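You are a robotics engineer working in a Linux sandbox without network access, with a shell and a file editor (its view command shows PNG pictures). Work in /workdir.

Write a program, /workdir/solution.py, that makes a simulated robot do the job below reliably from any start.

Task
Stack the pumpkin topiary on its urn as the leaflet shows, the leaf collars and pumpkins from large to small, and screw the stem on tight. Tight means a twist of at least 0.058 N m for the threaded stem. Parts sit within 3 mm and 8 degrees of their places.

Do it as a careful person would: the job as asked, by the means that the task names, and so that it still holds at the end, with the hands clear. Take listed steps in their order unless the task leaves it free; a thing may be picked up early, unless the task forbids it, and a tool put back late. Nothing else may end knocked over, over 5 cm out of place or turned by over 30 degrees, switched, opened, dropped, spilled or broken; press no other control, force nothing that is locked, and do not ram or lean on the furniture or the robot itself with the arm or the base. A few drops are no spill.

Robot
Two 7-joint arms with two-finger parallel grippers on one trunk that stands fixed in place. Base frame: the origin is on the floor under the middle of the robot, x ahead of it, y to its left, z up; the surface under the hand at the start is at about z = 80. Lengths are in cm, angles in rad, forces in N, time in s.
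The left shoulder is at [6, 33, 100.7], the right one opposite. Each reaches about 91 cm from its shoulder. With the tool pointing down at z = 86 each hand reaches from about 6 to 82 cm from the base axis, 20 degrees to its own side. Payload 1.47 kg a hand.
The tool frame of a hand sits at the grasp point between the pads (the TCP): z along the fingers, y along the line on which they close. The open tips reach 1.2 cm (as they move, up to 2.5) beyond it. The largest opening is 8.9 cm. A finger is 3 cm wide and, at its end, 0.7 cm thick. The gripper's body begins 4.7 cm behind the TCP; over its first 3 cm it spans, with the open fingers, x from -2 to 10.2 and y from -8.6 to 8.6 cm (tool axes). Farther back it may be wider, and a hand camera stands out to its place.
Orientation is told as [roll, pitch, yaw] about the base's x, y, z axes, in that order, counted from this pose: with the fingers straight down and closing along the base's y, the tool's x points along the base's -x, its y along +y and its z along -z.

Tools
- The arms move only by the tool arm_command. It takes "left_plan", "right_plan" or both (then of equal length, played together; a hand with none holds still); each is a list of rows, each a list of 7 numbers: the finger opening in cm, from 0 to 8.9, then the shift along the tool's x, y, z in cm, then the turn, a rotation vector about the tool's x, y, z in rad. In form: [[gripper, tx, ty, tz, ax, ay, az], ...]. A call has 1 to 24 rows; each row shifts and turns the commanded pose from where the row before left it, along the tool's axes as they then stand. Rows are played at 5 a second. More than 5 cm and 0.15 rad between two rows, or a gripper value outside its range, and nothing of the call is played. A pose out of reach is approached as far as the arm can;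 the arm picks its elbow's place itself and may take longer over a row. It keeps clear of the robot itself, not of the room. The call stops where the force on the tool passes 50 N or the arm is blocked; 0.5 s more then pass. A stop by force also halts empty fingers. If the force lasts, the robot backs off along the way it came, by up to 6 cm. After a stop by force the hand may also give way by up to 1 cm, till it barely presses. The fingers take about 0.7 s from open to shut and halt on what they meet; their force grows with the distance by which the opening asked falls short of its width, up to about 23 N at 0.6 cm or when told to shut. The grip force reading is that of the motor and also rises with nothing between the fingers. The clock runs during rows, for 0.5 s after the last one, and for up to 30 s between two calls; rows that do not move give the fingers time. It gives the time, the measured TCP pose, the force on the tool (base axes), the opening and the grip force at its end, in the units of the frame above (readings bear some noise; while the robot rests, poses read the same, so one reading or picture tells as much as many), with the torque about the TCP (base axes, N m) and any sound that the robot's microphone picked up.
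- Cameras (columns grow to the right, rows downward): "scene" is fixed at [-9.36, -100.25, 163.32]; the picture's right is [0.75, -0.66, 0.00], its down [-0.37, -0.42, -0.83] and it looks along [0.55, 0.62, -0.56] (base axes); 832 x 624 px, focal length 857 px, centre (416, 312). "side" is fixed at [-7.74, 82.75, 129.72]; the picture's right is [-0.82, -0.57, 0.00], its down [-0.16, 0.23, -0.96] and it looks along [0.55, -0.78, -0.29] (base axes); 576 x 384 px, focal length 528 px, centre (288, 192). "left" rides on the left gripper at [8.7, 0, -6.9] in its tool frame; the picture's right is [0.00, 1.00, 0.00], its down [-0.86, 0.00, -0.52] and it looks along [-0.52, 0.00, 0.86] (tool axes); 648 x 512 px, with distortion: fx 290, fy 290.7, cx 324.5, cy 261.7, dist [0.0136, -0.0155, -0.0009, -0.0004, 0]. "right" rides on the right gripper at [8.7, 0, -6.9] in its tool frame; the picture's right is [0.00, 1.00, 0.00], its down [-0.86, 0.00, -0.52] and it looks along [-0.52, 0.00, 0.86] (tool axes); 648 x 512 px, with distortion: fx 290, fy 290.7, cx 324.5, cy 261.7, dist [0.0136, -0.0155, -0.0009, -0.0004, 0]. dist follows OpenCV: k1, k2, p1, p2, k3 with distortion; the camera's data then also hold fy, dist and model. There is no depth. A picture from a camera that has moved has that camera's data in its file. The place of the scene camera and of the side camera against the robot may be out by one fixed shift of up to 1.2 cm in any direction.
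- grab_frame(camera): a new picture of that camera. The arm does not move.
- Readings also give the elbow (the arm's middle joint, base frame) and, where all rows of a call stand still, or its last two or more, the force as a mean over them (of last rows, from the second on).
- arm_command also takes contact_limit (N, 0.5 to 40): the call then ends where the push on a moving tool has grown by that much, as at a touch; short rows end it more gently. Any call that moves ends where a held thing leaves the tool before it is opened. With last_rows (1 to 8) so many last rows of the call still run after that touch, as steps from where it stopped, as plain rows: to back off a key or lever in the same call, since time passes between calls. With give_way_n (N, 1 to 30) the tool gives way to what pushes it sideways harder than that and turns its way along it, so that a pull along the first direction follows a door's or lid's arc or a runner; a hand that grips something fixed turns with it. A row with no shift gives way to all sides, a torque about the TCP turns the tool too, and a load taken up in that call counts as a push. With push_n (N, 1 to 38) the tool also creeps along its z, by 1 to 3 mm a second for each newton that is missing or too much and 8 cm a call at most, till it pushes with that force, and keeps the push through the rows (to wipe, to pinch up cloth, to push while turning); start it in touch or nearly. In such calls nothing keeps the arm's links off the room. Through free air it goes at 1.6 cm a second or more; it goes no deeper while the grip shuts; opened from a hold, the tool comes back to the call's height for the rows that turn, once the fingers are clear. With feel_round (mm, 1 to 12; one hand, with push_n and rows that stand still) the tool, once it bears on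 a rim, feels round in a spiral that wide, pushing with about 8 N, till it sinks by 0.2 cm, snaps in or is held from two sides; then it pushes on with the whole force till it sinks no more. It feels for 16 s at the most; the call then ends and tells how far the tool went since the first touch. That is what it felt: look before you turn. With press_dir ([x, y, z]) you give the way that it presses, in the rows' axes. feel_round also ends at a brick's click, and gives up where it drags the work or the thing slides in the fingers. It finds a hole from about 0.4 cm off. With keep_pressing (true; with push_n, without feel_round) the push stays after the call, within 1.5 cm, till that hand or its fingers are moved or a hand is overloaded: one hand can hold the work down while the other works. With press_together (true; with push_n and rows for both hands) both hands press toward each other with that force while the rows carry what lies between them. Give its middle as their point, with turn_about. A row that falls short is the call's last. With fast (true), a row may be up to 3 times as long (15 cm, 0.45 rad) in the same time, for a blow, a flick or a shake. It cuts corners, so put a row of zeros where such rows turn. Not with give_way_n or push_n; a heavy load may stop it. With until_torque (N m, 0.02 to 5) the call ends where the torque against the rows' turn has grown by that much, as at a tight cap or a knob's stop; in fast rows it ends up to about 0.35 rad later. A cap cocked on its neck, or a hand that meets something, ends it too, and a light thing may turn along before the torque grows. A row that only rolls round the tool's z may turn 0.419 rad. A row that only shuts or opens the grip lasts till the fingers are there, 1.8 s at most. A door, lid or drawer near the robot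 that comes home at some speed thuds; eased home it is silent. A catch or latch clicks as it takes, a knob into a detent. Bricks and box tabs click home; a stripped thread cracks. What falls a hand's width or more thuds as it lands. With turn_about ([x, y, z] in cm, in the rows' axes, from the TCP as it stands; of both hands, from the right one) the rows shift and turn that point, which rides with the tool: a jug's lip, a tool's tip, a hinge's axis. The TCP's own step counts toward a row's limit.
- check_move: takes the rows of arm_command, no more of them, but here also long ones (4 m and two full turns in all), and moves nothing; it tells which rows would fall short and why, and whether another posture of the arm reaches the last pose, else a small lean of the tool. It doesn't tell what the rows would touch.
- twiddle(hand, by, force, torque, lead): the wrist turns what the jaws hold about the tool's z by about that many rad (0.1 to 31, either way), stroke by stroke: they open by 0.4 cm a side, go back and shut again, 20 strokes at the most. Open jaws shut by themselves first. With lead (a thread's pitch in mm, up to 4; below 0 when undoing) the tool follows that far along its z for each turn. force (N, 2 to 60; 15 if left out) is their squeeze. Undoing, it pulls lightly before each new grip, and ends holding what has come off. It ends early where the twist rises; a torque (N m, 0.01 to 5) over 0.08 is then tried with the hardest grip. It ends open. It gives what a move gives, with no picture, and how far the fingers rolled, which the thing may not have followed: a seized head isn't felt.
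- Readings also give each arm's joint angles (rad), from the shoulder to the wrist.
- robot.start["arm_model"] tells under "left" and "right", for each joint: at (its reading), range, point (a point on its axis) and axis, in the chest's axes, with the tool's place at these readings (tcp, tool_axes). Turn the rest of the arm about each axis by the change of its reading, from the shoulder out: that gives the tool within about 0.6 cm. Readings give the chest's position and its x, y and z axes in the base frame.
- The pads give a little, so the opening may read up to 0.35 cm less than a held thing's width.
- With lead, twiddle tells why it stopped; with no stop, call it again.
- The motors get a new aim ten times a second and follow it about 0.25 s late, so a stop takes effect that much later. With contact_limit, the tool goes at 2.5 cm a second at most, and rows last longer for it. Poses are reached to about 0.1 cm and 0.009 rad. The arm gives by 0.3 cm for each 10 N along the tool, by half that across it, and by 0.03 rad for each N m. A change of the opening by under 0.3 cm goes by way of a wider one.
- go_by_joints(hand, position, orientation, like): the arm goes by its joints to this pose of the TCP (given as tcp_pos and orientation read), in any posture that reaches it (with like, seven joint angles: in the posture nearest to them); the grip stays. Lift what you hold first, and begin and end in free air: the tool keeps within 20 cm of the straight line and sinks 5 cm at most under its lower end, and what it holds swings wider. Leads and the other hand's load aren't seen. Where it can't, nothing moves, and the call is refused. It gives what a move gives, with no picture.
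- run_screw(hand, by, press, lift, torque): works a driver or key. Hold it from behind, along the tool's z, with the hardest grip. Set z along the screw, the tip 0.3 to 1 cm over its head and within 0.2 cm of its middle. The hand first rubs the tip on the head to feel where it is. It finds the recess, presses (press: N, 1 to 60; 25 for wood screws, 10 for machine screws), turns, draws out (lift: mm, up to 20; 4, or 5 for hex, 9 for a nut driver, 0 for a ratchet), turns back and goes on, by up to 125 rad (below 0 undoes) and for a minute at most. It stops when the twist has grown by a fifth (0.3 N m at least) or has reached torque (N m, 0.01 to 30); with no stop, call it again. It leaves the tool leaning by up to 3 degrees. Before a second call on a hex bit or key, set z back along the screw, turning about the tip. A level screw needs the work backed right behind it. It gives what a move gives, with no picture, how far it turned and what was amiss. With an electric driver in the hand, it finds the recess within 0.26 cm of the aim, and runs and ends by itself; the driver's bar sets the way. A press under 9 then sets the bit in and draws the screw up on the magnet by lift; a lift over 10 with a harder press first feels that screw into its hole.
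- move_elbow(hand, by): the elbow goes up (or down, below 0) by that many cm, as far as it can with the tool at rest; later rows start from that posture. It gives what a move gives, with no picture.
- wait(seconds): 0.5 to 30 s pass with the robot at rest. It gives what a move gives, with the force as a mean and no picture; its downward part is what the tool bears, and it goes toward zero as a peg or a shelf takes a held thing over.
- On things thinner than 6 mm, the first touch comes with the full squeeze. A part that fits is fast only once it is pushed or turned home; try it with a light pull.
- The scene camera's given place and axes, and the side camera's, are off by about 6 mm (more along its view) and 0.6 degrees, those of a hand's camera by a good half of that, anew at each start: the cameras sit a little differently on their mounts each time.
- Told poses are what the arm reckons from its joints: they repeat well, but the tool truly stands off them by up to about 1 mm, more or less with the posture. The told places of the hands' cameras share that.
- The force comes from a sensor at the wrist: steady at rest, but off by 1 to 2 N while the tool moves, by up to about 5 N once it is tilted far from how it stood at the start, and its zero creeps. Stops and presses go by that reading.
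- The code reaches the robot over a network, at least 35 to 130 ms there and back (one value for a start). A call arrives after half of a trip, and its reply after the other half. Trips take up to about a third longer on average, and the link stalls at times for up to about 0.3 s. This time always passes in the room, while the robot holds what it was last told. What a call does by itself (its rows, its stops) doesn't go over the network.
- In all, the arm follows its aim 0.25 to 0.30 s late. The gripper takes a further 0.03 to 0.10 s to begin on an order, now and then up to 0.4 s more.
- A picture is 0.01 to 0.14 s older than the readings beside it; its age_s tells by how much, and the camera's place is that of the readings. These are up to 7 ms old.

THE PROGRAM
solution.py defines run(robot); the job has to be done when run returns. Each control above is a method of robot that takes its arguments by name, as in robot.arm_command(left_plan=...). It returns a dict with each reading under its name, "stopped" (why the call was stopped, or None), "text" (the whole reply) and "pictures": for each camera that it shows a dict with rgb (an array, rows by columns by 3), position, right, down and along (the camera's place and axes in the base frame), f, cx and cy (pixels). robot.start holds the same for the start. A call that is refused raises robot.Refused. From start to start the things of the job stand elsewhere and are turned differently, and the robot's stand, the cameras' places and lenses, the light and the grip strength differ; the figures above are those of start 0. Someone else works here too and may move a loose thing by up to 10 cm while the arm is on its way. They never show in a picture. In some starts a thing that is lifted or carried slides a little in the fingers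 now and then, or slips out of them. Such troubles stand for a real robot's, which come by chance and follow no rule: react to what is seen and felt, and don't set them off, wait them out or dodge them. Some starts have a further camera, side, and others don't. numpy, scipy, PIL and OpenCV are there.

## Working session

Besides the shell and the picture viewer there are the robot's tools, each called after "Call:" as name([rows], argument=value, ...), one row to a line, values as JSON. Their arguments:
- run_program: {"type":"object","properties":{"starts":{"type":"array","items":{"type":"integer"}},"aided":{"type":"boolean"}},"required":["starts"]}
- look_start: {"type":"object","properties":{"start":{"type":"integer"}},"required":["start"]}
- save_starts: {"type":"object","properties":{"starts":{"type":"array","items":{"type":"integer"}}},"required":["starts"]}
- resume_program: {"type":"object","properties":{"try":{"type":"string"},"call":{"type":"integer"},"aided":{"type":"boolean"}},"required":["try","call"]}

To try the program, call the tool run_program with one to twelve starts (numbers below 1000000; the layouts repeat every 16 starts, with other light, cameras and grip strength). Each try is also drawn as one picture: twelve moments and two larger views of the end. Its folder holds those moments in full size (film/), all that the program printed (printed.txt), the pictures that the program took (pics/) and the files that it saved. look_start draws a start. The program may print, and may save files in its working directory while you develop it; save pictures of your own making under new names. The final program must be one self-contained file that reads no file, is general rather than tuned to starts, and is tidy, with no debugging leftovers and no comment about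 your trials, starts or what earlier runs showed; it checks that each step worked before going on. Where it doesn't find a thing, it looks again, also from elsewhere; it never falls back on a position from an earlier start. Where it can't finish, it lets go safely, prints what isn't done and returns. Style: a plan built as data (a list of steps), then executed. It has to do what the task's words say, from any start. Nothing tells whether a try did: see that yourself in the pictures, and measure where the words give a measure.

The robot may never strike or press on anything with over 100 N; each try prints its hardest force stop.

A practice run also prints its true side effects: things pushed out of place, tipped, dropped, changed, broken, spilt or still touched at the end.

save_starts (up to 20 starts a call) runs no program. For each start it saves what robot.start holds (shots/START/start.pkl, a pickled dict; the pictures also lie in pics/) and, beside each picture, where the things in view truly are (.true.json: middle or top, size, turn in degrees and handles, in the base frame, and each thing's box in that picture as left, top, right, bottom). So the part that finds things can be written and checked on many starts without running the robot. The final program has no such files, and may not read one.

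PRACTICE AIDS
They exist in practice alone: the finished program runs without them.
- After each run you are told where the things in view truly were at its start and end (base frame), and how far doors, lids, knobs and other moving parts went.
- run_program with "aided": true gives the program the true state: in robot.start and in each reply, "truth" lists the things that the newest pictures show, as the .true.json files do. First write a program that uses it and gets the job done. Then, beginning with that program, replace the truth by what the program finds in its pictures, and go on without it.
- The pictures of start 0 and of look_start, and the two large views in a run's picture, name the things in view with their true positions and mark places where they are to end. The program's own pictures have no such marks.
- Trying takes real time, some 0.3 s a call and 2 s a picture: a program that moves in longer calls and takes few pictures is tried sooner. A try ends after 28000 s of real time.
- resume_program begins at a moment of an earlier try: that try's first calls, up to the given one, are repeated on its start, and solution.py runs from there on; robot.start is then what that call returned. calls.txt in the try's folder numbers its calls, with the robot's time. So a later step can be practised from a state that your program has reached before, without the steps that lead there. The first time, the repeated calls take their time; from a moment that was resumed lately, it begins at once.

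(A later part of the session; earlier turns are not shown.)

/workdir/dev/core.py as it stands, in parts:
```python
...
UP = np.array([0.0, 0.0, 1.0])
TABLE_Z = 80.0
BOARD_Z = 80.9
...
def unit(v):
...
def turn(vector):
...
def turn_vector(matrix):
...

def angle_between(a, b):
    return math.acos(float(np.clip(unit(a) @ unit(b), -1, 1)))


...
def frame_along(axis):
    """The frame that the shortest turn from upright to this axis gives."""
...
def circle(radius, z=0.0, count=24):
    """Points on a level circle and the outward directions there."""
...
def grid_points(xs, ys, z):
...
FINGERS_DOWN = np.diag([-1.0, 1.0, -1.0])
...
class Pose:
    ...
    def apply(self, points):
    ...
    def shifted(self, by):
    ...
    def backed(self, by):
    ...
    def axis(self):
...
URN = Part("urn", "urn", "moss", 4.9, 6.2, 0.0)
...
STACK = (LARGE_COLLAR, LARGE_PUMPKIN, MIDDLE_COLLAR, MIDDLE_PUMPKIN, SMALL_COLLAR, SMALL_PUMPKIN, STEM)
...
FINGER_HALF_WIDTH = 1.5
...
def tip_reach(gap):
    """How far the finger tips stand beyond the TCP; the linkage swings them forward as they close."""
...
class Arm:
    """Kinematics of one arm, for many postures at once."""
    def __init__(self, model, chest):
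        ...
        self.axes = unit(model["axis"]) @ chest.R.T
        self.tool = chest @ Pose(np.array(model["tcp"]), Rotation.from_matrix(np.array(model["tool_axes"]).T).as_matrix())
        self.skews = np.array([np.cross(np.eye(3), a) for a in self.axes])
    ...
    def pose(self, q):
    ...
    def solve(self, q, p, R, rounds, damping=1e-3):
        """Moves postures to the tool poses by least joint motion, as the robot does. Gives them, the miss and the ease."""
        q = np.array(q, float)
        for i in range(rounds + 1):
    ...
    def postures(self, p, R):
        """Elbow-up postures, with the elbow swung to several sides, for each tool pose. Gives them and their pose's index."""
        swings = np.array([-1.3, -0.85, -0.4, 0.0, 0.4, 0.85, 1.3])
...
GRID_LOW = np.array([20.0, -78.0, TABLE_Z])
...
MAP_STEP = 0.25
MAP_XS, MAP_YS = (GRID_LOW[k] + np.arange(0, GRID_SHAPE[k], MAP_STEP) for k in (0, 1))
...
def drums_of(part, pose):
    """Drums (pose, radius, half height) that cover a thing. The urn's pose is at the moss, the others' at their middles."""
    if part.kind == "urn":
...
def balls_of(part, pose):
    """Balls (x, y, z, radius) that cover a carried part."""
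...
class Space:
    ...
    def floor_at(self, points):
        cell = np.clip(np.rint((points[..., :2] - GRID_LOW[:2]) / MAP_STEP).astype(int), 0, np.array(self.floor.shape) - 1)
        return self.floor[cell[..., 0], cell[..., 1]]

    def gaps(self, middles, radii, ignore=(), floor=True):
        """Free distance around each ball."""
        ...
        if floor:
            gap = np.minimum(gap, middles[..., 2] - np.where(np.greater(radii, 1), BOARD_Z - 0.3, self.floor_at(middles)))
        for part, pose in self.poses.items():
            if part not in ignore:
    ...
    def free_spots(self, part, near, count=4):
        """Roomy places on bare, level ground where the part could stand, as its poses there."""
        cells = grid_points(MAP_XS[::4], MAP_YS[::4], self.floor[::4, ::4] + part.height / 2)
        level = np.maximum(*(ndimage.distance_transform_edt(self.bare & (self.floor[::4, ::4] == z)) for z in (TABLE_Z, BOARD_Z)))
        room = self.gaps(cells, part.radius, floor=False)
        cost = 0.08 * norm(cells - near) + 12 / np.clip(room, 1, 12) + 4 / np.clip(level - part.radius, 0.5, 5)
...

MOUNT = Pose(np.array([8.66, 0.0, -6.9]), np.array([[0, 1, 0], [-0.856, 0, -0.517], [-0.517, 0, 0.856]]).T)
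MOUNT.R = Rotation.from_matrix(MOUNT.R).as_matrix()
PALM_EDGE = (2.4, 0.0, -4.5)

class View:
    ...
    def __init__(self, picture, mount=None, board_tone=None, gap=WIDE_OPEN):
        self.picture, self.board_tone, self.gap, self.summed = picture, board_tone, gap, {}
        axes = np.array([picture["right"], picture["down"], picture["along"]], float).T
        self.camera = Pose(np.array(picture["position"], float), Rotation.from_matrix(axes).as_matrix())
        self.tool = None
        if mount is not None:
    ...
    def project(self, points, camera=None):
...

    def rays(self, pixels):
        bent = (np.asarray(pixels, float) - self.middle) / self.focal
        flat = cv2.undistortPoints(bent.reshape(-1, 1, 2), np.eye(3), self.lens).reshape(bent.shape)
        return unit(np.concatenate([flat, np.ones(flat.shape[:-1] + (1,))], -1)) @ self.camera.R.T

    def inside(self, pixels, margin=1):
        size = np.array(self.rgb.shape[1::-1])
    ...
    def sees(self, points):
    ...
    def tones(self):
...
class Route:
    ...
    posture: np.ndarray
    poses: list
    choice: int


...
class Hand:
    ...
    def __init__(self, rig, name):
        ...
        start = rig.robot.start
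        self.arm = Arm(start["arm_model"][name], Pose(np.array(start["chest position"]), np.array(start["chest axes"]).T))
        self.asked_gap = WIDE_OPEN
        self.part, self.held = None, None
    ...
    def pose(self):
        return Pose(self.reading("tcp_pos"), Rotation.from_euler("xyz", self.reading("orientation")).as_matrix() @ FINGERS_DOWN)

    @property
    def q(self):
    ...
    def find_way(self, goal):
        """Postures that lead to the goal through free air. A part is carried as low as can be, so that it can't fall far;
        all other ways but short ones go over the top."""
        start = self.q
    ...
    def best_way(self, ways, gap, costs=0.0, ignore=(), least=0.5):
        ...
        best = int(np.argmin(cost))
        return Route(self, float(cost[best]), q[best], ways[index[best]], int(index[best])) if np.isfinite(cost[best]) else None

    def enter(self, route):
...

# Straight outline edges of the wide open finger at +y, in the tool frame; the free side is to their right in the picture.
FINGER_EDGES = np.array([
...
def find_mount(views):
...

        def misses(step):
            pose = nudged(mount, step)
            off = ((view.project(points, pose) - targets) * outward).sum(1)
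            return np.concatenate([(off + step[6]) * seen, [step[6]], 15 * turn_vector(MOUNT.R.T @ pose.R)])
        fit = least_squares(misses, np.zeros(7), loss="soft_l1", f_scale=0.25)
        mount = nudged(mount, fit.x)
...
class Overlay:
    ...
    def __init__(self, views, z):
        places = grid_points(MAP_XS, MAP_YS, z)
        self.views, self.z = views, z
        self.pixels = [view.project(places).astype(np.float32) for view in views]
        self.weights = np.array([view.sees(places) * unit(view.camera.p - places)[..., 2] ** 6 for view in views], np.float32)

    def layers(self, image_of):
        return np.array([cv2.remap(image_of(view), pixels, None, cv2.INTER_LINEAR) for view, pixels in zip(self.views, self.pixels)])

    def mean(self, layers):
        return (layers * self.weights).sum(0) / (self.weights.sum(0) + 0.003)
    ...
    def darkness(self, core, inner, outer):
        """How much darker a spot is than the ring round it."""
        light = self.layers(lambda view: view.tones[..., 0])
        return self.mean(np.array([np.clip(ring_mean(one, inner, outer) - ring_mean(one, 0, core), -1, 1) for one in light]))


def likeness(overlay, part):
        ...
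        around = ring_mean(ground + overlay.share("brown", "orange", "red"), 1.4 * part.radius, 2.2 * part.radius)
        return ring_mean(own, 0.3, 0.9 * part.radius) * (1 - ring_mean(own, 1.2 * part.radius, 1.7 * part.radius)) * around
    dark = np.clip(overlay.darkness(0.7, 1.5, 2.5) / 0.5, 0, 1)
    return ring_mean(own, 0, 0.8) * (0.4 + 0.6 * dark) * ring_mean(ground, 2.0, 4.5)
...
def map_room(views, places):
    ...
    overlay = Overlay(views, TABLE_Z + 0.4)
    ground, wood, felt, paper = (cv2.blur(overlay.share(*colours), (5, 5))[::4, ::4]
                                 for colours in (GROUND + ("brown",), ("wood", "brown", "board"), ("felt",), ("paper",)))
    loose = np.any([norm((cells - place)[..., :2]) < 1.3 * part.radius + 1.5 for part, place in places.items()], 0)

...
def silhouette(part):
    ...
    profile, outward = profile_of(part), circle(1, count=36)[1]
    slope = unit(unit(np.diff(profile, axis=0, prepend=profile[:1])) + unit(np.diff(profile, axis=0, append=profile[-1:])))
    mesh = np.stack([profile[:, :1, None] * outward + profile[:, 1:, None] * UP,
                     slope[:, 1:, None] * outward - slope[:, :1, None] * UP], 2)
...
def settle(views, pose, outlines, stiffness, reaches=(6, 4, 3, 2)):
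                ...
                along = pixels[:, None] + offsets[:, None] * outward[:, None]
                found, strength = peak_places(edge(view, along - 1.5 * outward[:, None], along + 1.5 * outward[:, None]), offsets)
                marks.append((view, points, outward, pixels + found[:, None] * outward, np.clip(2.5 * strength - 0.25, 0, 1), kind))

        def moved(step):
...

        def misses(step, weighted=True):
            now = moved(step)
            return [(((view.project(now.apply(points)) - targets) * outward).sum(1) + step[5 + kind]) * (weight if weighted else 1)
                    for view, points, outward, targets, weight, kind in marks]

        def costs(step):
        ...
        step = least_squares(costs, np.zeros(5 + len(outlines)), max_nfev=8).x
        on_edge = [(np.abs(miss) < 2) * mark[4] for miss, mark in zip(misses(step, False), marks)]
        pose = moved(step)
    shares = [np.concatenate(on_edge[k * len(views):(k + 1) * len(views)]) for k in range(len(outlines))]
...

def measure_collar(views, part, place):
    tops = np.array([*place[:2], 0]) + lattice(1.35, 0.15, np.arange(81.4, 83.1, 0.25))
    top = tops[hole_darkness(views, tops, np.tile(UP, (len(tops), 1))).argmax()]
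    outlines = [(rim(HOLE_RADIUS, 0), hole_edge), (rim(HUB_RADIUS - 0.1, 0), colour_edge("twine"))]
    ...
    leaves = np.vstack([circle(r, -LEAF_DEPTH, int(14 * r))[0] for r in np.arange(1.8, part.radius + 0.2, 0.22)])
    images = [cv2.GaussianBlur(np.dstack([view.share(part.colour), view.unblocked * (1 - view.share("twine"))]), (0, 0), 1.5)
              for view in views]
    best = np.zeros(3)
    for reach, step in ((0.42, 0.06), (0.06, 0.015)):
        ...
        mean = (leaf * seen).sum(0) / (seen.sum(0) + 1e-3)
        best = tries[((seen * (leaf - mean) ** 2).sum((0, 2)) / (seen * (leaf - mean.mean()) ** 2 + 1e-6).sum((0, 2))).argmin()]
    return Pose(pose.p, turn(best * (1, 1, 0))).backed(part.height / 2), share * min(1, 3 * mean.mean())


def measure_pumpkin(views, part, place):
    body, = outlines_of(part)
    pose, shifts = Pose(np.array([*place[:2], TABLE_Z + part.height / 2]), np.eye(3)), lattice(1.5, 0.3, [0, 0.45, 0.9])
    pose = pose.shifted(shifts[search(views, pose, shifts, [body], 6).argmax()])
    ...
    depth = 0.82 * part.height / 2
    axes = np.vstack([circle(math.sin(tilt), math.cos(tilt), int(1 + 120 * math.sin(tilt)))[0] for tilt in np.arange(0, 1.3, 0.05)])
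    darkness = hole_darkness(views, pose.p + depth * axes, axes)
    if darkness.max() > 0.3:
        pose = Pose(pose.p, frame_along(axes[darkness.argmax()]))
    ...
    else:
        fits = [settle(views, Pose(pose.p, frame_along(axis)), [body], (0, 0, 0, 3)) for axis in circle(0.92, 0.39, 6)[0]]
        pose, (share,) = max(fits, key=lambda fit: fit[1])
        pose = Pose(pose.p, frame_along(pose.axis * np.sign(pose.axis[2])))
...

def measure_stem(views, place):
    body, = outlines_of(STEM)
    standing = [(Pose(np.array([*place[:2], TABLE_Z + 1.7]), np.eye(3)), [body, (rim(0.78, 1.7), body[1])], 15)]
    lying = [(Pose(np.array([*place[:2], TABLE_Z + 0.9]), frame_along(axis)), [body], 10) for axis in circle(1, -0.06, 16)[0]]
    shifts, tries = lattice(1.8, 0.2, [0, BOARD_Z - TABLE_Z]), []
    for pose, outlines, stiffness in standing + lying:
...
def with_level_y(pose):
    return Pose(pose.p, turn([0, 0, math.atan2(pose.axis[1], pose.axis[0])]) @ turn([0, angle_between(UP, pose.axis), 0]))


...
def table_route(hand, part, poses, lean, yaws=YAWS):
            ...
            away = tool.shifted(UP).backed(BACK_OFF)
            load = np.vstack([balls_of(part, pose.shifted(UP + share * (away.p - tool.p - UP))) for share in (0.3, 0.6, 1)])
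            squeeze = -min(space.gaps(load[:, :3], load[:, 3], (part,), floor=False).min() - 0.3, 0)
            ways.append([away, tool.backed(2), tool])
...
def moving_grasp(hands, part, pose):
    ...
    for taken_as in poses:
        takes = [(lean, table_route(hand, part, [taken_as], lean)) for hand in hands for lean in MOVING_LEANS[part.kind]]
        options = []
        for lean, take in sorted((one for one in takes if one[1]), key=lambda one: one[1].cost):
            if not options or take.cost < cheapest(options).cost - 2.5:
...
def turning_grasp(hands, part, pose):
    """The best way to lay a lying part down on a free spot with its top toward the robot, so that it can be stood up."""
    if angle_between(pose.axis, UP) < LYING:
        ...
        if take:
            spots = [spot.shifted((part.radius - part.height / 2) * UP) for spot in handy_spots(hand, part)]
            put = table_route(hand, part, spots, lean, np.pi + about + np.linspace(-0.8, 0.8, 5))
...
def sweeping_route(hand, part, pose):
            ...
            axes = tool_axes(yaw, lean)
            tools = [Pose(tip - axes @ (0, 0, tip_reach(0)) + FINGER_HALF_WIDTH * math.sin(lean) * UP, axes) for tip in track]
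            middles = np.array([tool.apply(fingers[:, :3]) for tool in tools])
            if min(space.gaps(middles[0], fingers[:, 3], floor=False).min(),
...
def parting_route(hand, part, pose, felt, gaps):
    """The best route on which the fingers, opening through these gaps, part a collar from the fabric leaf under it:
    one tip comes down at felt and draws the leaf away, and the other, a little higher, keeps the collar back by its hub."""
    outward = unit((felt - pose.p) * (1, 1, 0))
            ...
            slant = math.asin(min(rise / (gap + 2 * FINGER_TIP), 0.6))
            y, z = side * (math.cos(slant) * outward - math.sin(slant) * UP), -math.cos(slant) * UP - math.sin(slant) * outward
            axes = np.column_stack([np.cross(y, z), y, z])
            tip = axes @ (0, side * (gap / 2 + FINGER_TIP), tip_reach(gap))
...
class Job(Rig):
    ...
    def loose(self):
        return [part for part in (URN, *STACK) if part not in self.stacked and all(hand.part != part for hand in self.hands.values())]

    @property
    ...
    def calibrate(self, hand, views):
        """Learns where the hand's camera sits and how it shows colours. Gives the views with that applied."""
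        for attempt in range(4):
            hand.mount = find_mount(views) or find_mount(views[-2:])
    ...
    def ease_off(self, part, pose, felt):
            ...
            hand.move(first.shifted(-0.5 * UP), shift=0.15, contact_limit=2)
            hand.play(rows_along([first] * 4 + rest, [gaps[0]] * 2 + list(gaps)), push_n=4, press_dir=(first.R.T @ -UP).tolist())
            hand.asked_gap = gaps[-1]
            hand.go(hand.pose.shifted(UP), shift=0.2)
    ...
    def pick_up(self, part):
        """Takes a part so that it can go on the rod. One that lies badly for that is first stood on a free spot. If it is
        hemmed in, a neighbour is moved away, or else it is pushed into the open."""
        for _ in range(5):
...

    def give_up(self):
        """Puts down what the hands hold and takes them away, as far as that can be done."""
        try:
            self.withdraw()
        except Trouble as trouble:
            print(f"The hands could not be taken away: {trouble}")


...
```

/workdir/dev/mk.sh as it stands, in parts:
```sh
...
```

```bash
cd /workdir && python3 - <<'E'
import re
def sub(f,a,b):
    p='dev/src/'+f; s=open(p).read(); assert s.count(a)==1,(f,a,s.count(a)); open(p,'w').write(s.replace(a,b))
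sub('10_geom.py','''def angle_between(a, b):''','''def frame_of(axes):
    """The frame that is nearest to these three axes."""
    return Rotation.from_matrix(np.array(axes, float).T).as_matrix()


def angle_between(a, b):''')
f='20_arm.py'
sub(f,'''Rotation.from_matrix(np.array(model["tool_axes"]).T).as_matrix())''','''frame_of(model["tool_axes"]))''')
sub(f,'''"""Moves postures to the tool poses by least joint motion, as the robot does. Gives them, the miss and the ease."""''',
'''"""Moves postures to the tool poses by least joint motion, as the robot does.
        Gives them, how far they miss, and their ease: how far they are from a singular posture."""''')
sub(f,'''"""Elbow-up postures, with the elbow swung to several sides, for each tool pose. Gives them and their pose's index."""''',
'''"""Elbow-up postures for each tool pose, with the elbow swung to several sides.
        Gives them and the index of the pose that each one reaches."""''')
f='30_space.py'
sub(f,'''"""Drums (pose, radius, half height) that cover a thing. The urn's pose is at the moss, the others' at their middles."""''',
'''"""Drums (pose, radius, half height) that cover a thing. The urn's pose is at its moss, a part's at its middle."""''')
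sub(f,'''        cell = np.clip(np.rint((points[..., :2] - GRID_LOW[:2]) / MAP_STEP).astype(int), 0, np.array(self.floor.shape) - 1)
''','''        cell = np.rint((points[..., :2] - GRID_LOW[:2]) / MAP_STEP).astype(int)
        cell = np.clip(cell, 0, np.array(self.floor.shape) - 1)
''')
sub(f,'''            gap = np.minimum(gap, middles[..., 2] - np.where(np.greater(radii, 1), BOARD_Z - 0.3, self.floor_at(middles)))
''','''            below = np.where(np.greater(radii, 1), BOARD_Z - 0.3, self.floor_at(middles))
            gap = np.minimum(gap, middles[..., 2] - below)
''')
sub(f,'''        cells = grid_points(MAP_XS[::4], MAP_YS[::4], self.floor[::4, ::4] + part.height / 2)
        level = np.maximum(*(ndimage.distance_transform_edt(self.bare & (self.floor[::4, ::4] == z)) for z in (TABLE_Z, BOARD_Z)))
''','''        floor = self.floor[::4, ::4]
        cells = grid_points(MAP_XS[::4], MAP_YS[::4], floor + part.height / 2)
        level = np.maximum(*(ndimage.distance_transform_edt(self.bare & (floor == z)) for z in (TABLE_Z, BOARD_Z)))
''')
f='35_view.py'
sub(f,'''MOUNT = Pose(np.array([8.66, 0.0, -6.9]), np.array([[0, 1, 0], [-0.856, 0, -0.517], [-0.517, 0, 0.856]]).T)
MOUNT.R = Rotation.from_matrix(MOUNT.R).as_matrix()
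''','''MOUNT = Pose(np.array([8.66, 0.0, -6.9]), frame_of([[0, 1, 0], [-0.856, 0, -0.517], [-0.517, 0, 0.856]]))
''')
sub(f,'''        axes = np.array([picture["right"], picture["down"], picture["along"]], float).T
        self.camera = Pose(np.array(picture["position"], float), Rotation.from_matrix(axes).as_matrix())
''','''        axes = frame_of([picture["right"], picture["down"], picture["along"]])
        self.camera = Pose(np.array(picture["position"], float), axes)
''')
sub(f,'''    def rays(self, pixels):
        bent = (np.asarray(pixels, float) - self.middle) / self.focal
        flat = cv2.undistortPoints(bent.reshape(-1, 1, 2), np.eye(3), self.lens).reshape(bent.shape)
        return unit(np.concatenate([flat, np.ones(flat.shape[:-1] + (1,))], -1)) @ self.camera.R.T

''','')
f='40_hand.py'
sub(f,'''        self.arm = Arm(start["arm_model"][name], Pose(np.array(start["chest position"]), np.array(start["chest axes"]).T))
''','''        chest = Pose(np.array(start["chest position"]), frame_of(start["chest axes"]))
        self.arm = Arm(start["arm_model"][name], chest)
''')
sub(f,'''        return Pose(self.reading("tcp_pos"), Rotation.from_euler("xyz", self.reading("orientation")).as_matrix() @ FINGERS_DOWN)
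''','''        turned = Rotation.from_euler("xyz", self.reading("orientation")).as_matrix()
        return Pose(self.reading("tcp_pos"), turned @ FINGERS_DOWN)
''')
sub(f,'''A part is carried as low as can be, so that it can't fall far;
        all other ways but short ones go over the top."""''','''A part is carried as low as can be, so that it
        can't fall far; all other ways but short ones go over the top."""''')
sub(f,'''        return Route(self, float(cost[best]), q[best], ways[index[best]], int(index[best])) if np.isfinite(cost[best]) else None
''','''        return Route(self, float(cost[best]), q[best], ways[index[best]]) if np.isfinite(cost[best]) else None
''')
sub(f,'''    poses: list
    choice: int
''','''    poses: list
''')
sub('50_calib.py','''# Straight outline edges of the wide open finger at +y, in the tool frame; the free side is to their right in the picture.''',
'''# Straight outline edges of the wide open finger at +y, in the tool frame. In the picture, their free side is the right.''')
f='60_survey.py'
sub(f,'''        self.views, self.z = views, z
''','''        self.views = views
''')
sub(f,'''        self.weights = np.array([view.sees(places) * unit(view.camera.p - places)[..., 2] ** 6 for view in views], np.float32)
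''','''        self.weights = np.float32([view.sees(places) * unit(view.camera.p - places)[..., 2] ** 6 for view in views])
''')
sub(f,'''        return np.array([cv2.remap(image_of(view), pixels, None, cv2.INTER_LINEAR) for view, pixels in zip(self.views, self.pixels)])
''','''        return np.array([cv2.remap(image_of(view), pixels, None, cv2.INTER_LINEAR)
                         for view, pixels in zip(self.views, self.pixels)])
''')
sub(f,'''        light = self.layers(lambda view: view.tones[..., 0])
        return self.mean(np.array([np.clip(ring_mean(one, inner, outer) - ring_mean(one, 0, core), -1, 1) for one in light]))
''','''        lights = self.layers(lambda view: view.tones[..., 0])
        dips = [ring_mean(light, inner, outer) - ring_mean(light, 0, core) for light in lights]
        return self.mean(np.clip(dips, -1, 1))
''')
sub(f,'''        return ring_mean(own, 0.3, 0.9 * part.radius) * (1 - ring_mean(own, 1.2 * part.radius, 1.7 * part.radius)) * around
''','''        beyond = ring_mean(own, 1.2 * part.radius, 1.7 * part.radius)
        return ring_mean(own, 0.3, 0.9 * part.radius) * (1 - beyond) * around
''')
sub(f,'''    ground, wood, felt, paper = (cv2.blur(overlay.share(*colours), (5, 5))[::4, ::4]
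                                 for colours in (GROUND + ("brown",), ("wood", "brown", "board"), ("felt",), ("paper",)))
''','''    groups = (GROUND + ("brown",), ("wood", "brown", "board"), ("felt",), ("paper",))
    ground, wood, felt, paper = (cv2.blur(overlay.share(*colours), (5, 5))[::4, ::4] for colours in groups)
''')
f='70_fit.py'
sub(f,'''    slope = unit(unit(np.diff(profile, axis=0, prepend=profile[:1])) + unit(np.diff(profile, axis=0, append=profile[-1:])))
''','''    sides = np.pad(unit(np.diff(profile, axis=0)), ((1, 1), (0, 0)))
    slope = unit(sides[:-1] + sides[1:])
''')
sub(f,'''                found, strength = peak_places(edge(view, along - 1.5 * outward[:, None], along + 1.5 * outward[:, None]), offsets)
                marks.append((view, points, outward, pixels + found[:, None] * outward, np.clip(2.5 * strength - 0.25, 0, 1), kind))
''','''                scores = edge(view, along - 1.5 * outward[:, None], along + 1.5 * outward[:, None])
                found, strength = peak_places(scores, offsets)
                targets, weight = pixels + found[:, None] * outward, np.clip(2.5 * strength - 0.25, 0, 1)
                marks.append((view, points, outward, targets, weight, kind))
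''')
sub(f,'''        def misses(step, weighted=True):
            now = moved(step)
            return [(((view.project(now.apply(points)) - targets) * outward).sum(1) + step[5 + kind]) * (weight if weighted else 1)
                    for view, points, outward, targets, weight, kind in marks]
''','''        def misses(step):
            now = moved(step)
            return [(((view.project(now.apply(points)) - targets) * outward).sum(1) + step[5 + kind], weight)
                    for view, points, outward, targets, weight, kind in marks]
''')
sub(f,'''            now = moved(step)
            drift = np.concatenate([now.p - first.p, turn_vector(first.R.T @ now.R)[:2]]) * np.array(stiffness)[[0, 1, 2, 3, 3]]
            return np.concatenate([m / (1 + (m / reach * 2) ** 2) ** 0.35 for m in misses(step)] + [drift, 2 * step[5:]])
''','''            now, off = moved(step), np.concatenate([miss * weight for miss, weight in misses(step)])
            drift = np.concatenate([now.p - first.p, turn_vector(first.R.T @ now.R)[:2]]) * (*stiffness, stiffness[3])
            return np.concatenate([off / (1 + (off / reach * 2) ** 2) ** 0.35, drift, 2 * step[5:]])
''')
sub(f,'''        on_edge = [(np.abs(miss) < 2) * mark[4] for miss, mark in zip(misses(step, False), marks)]
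''','''        on_edge = [(np.abs(miss) < 2) * weight for miss, weight in misses(step)]
''')
sub(f,'''    images = [cv2.GaussianBlur(np.dstack([view.share(part.colour), view.unblocked * (1 - view.share("twine"))]), (0, 0), 1.5)
              for view in views]
''','''    images = [np.dstack([view.share(part.colour), view.unblocked * (1 - view.share("twine"))]) for view in views]
    images = [cv2.GaussianBlur(image, (0, 0), 1.5) for image in images]
''')
sub(f,'''        best = tries[((seen * (leaf - mean) ** 2).sum((0, 2)) / (seen * (leaf - mean.mean()) ** 2 + 1e-6).sum((0, 2))).argmin()]
''','''        discord = (seen * (leaf - mean) ** 2).sum((0, 2)) / (seen * (leaf - mean.mean()) ** 2 + 1e-6).sum((0, 2))
        best = tries[discord.argmin()]
''')
sub(f,'''    axes = np.vstack([circle(math.sin(tilt), math.cos(tilt), int(1 + 120 * math.sin(tilt)))[0] for tilt in np.arange(0, 1.3, 0.05)])
''','''    axes = np.vstack([circle(math.sin(tilt), math.cos(tilt), int(1 + 120 * math.sin(tilt)))[0]
                      for tilt in np.arange(0, 1.3, 0.05)])
''')
sub(f,'''        fits = [settle(views, Pose(pose.p, frame_along(axis)), [body], (0, 0, 0, 3)) for axis in circle(0.92, 0.39, 6)[0]]
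''','''        lying = [Pose(pose.p, frame_along(axis)) for axis in circle(0.92, 0.39, 6)[0]]
        fits = [settle(views, guess, [body], (0, 0, 0, 3)) for guess in lying]
''')
sub(f,'''    standing = [(Pose(np.array([*place[:2], TABLE_Z + 1.7]), np.eye(3)), [body, (rim(0.78, 1.7), body[1])], 15)]
    lying = [(Pose(np.array([*place[:2], TABLE_Z + 0.9]), frame_along(axis)), [body], 10) for axis in circle(1, -0.06, 16)[0]]
''','''    foot = np.array([*place[:2], TABLE_Z])
    standing = [(Pose(foot + 1.7 * UP, np.eye(3)), [body, (rim(0.78, 1.7), body[1])], 15)]
    lying = [(Pose(foot + 0.9 * UP, frame_along(axis)), [body], 10) for axis in circle(1, -0.06, 16)[0]]
''')
sub(f,'''def measure_stem(views, place):
''','''def measure_stem(views, place):
    """The stem may stand or lie."""
''')
sub(f,'''def measure_collar(views, part, place):
''','''def measure_collar(views, part, place):
    """The hole gives a collar's place; its tilt is that of the plane on which all views agree about the leaves."""
''')
sub(f,'''def measure_pumpkin(views, part, place):
''','''def measure_pumpkin(views, part, place):
    """The outline gives a pumpkin's place, and the hole, where it shows, its tilt."""
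''')
f='75_grip.py'
sub(f,'''    return Pose(pose.p, turn([0, 0, math.atan2(pose.axis[1], pose.axis[0])]) @ turn([0, angle_between(UP, pose.axis), 0]))
''','''    towards, tilt = math.atan2(pose.axis[1], pose.axis[0]), angle_between(UP, pose.axis)
    return Pose(pose.p, turn([0, 0, towards]) @ turn([0, tilt, 0]))
''')
sub(f,'''            load = np.vstack([balls_of(part, pose.shifted(UP + share * (away.p - tool.p - UP))) for share in (0.3, 0.6, 1)])
''','''            lifted = [pose.shifted(UP - share * BACK_OFF * tool.axis) for share in (0.3, 0.6, 1)]
            load = np.vstack([balls_of(part, one) for one in lifted])
''')
sub(f,'''        takes = [(lean, table_route(hand, part, [taken_as], lean)) for hand in hands for lean in MOVING_LEANS[part.kind]]
''','''        takes = [(lean, table_route(hand, part, [taken_as], lean))
                 for hand, lean in product(hands, MOVING_LEANS[part.kind])]
''')
sub(f,'''"""The best way to lay a lying part down on a free spot with its top toward the robot, so that it can be stood up."""''',
'''"""The best way to lay a lying part on a free spot with its top toward the robot, so that it can be stood up."""''')
sub(f,'''[spot.shifted((part.radius - part.height / 2) * UP) for spot in handy_spots(hand, part)]''','''[free.shifted((part.radius - part.height / 2) * UP) for free in handy_spots(hand, part)]''')
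sub(f,'''            tools = [Pose(tip - axes @ (0, 0, tip_reach(0)) + FINGER_HALF_WIDTH * math.sin(lean) * UP, axes) for tip in track]
''','''            tools = [Pose(tip + FINGER_HALF_WIDTH * math.sin(lean) * UP, axes).backed(tip_reach(0)) for tip in track]
''')
sub(f,'''one tip comes down at felt and draws the leaf away, and the other, a little higher, keeps the collar back by its hub."""''',
'''one tip comes down at felt and draws the leaf away; the other, a little higher, keeps the collar's hub back."""''')
sub(f,'''            y, z = side * (math.cos(slant) * outward - math.sin(slant) * UP), -math.cos(slant) * UP - math.sin(slant) * outward
''','''            y = side * (math.cos(slant) * outward - math.sin(slant) * UP)
            z = -math.cos(slant) * UP - math.sin(slant) * outward
''')
f='80_job.py'
sub(f,'''        return [part for part in (URN, *STACK) if part not in self.stacked and all(hand.part != part for hand in self.hands.values())]
''','''        taken = self.stacked + [hand.part for hand in self.hands.values()]
        return [part for part in (URN, *STACK) if part not in taken]
''')
sub(f,'''            hand.play(rows_along([first] * 4 + rest, [gaps[0]] * 2 + list(gaps)), push_n=4, press_dir=(first.R.T @ -UP).tolist())
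''','''            rows = rows_along([first] * 4 + rest, [gaps[0]] * 2 + list(gaps))
            hand.play(rows, push_n=4, press_dir=(first.R.T @ -UP).tolist())
''')
sub(f,'''"""Takes a part so that it can go on the rod. One that lies badly for that is first stood on a free spot. If it is
        hemmed in,''','''"""Takes a part so that it can go on the rod. One that lies badly for that is first stood on a free spot.
        If it is hemmed in,''')
sub(f,'for attempt in range(4):','for _ in range(4):')
E
cat > dev/build.sh <<'E'
#!/bin/bash
cd /workdir/dev; python3 - <<'P'
import glob
open('core.py','w').write('\n\n\n'.join(open(f).read().strip('\n') for f in sorted(glob.glob('src/*.py')))+'\n')
P
E
grep -n "\.choice\|\.rays\|overlay\.z\|\.picture\b" dev/src/*.py dev/hook.py dev/off.py dev/t_*.py dev/margins.py | head; dev/mk.sh final; grep -nE '^.{121,}$' solution.py; wc -l solution.py; cat dev/t_fit.py | head -50; cat dev/data.py
```

```text
dev/src/35_view.py:11:        self.picture, self.board_tone, self.gap, self.summed = picture, board_tone, gap, {}
dev/src/80_job.py:60:                return [View(view.picture, hand.mount, hand.board_tone) for view in views]
dev/hook.py:32:    v = _look(s); p = dict(v.picture)
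dev/t_cover.py:9:        n=rng.choice(list(PN)[1:]); P=PN[n]; j.space.poses=dict(base); del j.space.poses[P]
dev/t_cover.py:13:            kind=rng.choice(['up','tilt','lie'],p=[.5,.35,.15] if P.kind=='pumpkin' else [.5,.5,0] if P.kind=='collar' else [.5,0,.5])
dev/t_park.py:12:        print(st,h.name,h.pose.p,h.clearance(h.q[None]),rt and (rt.cost,rt.posture,rt.choice), rt and len(h.find_way(rt.posture)))
1781 solution.py
import sys,time; sys.path.insert(0,'/workdir/dev')
from data import *
import core
rng=np.random.default_rng(0)
names=sys.argv[1].split(',')
for s,f in files():
    if len(sys.argv)>2 and str(s) not in sys.argv[2].split(','): continue
    L,T,M=load(f)
    for n in names:
        es=[e for e in L if e['tag']=='close '+n]
        if len(es)<3: continue
        t=es[1]['T'][n]; c=np.array(t['centre']); V=[e['view'] for e in es]; t0=time.time()
        if n=='urn': c[2]=86
        print(n.ljust(4),s,end=' ')
        pose,q=measure(V,PN[n],c+rng.uniform(-.6,.6,3))
        print(pose.p-c,'tilt %.1f/%d'%(np.degrees(angle_between(pose.axis,UP)),t['tilt']),'q %.2f'%q,'%.1fs'%(time.time()-t0),'NOMOUNT' if M[es[0]['cam']] is MOUNT else '')
import sys; sys.path.insert(0,'/workdir/dev')
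from aid import *
import glob,re
MOUNTS=pickle.load(open('/workdir/dev/mounts.pkl','rb'))
def load(f):
    L=pickle.load(open(f,'rb')); T={}; s=int(re.search(r'start(\d+)',f)[1])
    for e in L:
        if e['truth']: T.update({tname(t):t for t in e['truth'] if tname(t)})
        e['T']=dict(T)
    if s in MOUNTS and '/00' in f: M={h:Pose(*v) if v else MOUNT for h,v in MOUNTS[s].items()}
    else: M={h:find_mount([View(e['pic']) for e in L if e['cam']==h and e['tag'] in('survey','start')]) for h in HANDS}
    L=[e for e in L if e['tag']!='calib']
    for e in L: e['view']=View(e['pic'],M.get(e['cam']))
    for h in HANDS:
        tone=find_board_tone([e['view'] for e in L if e['cam']==h and e['tag']=='survey'])
        for e in L:
            if e['cam']==h: e['view'].board_tone=tone
    return L,T,M
COLS={'wood':(40,70,120),'board':(100,190,220),'paper':(200,200,200),'moss':(30,120,90),'green':(120,220,120),'white':(255,255,255),'teal':(200,180,0),'brown':(255,0,0),'orange':(0,140,255),'red':(0,0,220),'twine':(0,255,255),'bark':(255,0,255),'crate':(60,0,60),'felt':(150,150,255)}
def paint(sh): return sum(sh[k][...,None].astype(np.float32)/255*np.float32(c) for k,c in COLS.items()).astype(np.uint8)
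def files(pat='/workdir/runs/00[78]_start*/e.pkl'): return sorted((int(re.search(r'start(\d+)',f)[1]),f) for f in glob.glob(pat))
def vcrop(v,c,half,size=200,gain=True):
    c=np.array(c,float); d=unit(c-v.camera.p); x=unit(np.cross(v.camera.R[:,1],d)); y=np.cross(d,x)
    g=np.linspace(-half,half,size); P=c+g[None,:,None]*x+g[:,None,None]*y
    im=cv2.remap(v.rgb,v.project(P).astype(np.float32),None,cv2.INTER_CUBIC)
    if gain: im=im*(235/np.percentile(im.max(2),98))
    return np.clip(im,0,255).astype(np.uint8)[...,::-1].copy()
def label(im,t):
    cv2.putText(im,t,(2,12),0,0.45,(0,255,255),1); return im
```

```bash
cd /workdir && python3 - <<'E'
def sub(f,a,b):
    p='dev/src/'+f; s=open(p).read(); assert s.count(a)==1,(f,a,s.count(a)); open(p,'w').write(s.replace(a,b))
sub('80_job.py','''    def give_up(self):
        """Puts down what the hands hold and takes them away, as far as that can be done."""
        try:
            self.withdraw()
        except Trouble as trouble:
            print(f"The hands could not be taken away: {trouble}")
''','''    def unload(self):
        """Lowers what a hand holds straight down, and lets go of it once it rests on something."""
        for hand in self.hands.values():
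            if hand.holds and hand.move(hand.pose.shifted((TABLE_Z - height_held(hand)) * UP), 0.5, contact_limit=3):
                self.let_go(hand, BACK_OFF)

    def give_up(self):
        """Puts down what the hands hold and takes them away, as far as that can be done."""
        for way_out in (self.withdraw, self.unload):
            try:
                way_out()
                return
            except Trouble as trouble:
                print(f"Trouble with letting go: {trouble}")
''')
E
dev/mk.sh final; grep -nE '^.{121,}$' solution.py
cd dev; python3 t_fit.py urn,cL,pL,pS,stem 16,18,21 > /tmp/new.txt 2>&1; cp core.py /tmp/core_new.py; cat src_bak4/*.py > core.py; python3 t_fit.py urn,cL,pL,pS,stem 16,18,21 > /tmp/old.txt 2>&1; cp /tmp/core_new.py core.py; cat /tmp/new.txt; diff <(sed 's/ [0-9.]*s *$//' /tmp/new.txt) <(sed 's/ [0-9.]*s *$//' /tmp/old.txt) && echo same
```

```text
urn  16 [0.04 0.15 0.  ] tilt 0.0/0 q 0.98 0.5s 
cL   16 [ 0.09  0.15 -0.16] tilt 13.8/14 q 1.00 0.4s 
pL   16 [-0.05  0.05  0.13] tilt 1.0/0 q 0.62 0.3s 
pS   16 [ 0.02 -0.06 -0.04] tilt 2.6/0 q 0.69 0.3s 
stem 16 [-0.03  0.09 -0.  ] tilt 0.3/0 q 0.86 0.7s 
urn  18 [ 0.18 -0.09  0.  ] tilt 0.0/0 q 0.98 0.3s 
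cL   18 [ 0.13 -0.11  0.05] tilt 12.0/14 q 0.99 0.3s 
pL   18 [ 0.05 -0.13  0.17] tilt 29.3/29 q 0.64 0.2s 
pS   18 [-0.1  -0.07 -0.07] tilt 2.3/0 q 0.71 0.2s 
stem 18 [ 0.    0.04 -0.1 ] tilt 96.1/94 q 0.88 0.6s 
urn  21 [-0.04  0.    0.  ] tilt 0.0/0 q 0.98 0.4s 
cL   21 [-0.06 -0.09 -0.1 ] tilt 3.4/0 q 1.00 0.3s 
pL   21 [0.02 0.09 0.02] tilt 0.4/0 q 0.64 0.2s 
pS   21 [-0.01  0.04 -0.04] tilt 67.1/118 q 0.88 0.2s 
stem 21 [-0.01 -0.01 -0.12] tilt 0.3/0 q 0.83 0.6s 
same
```

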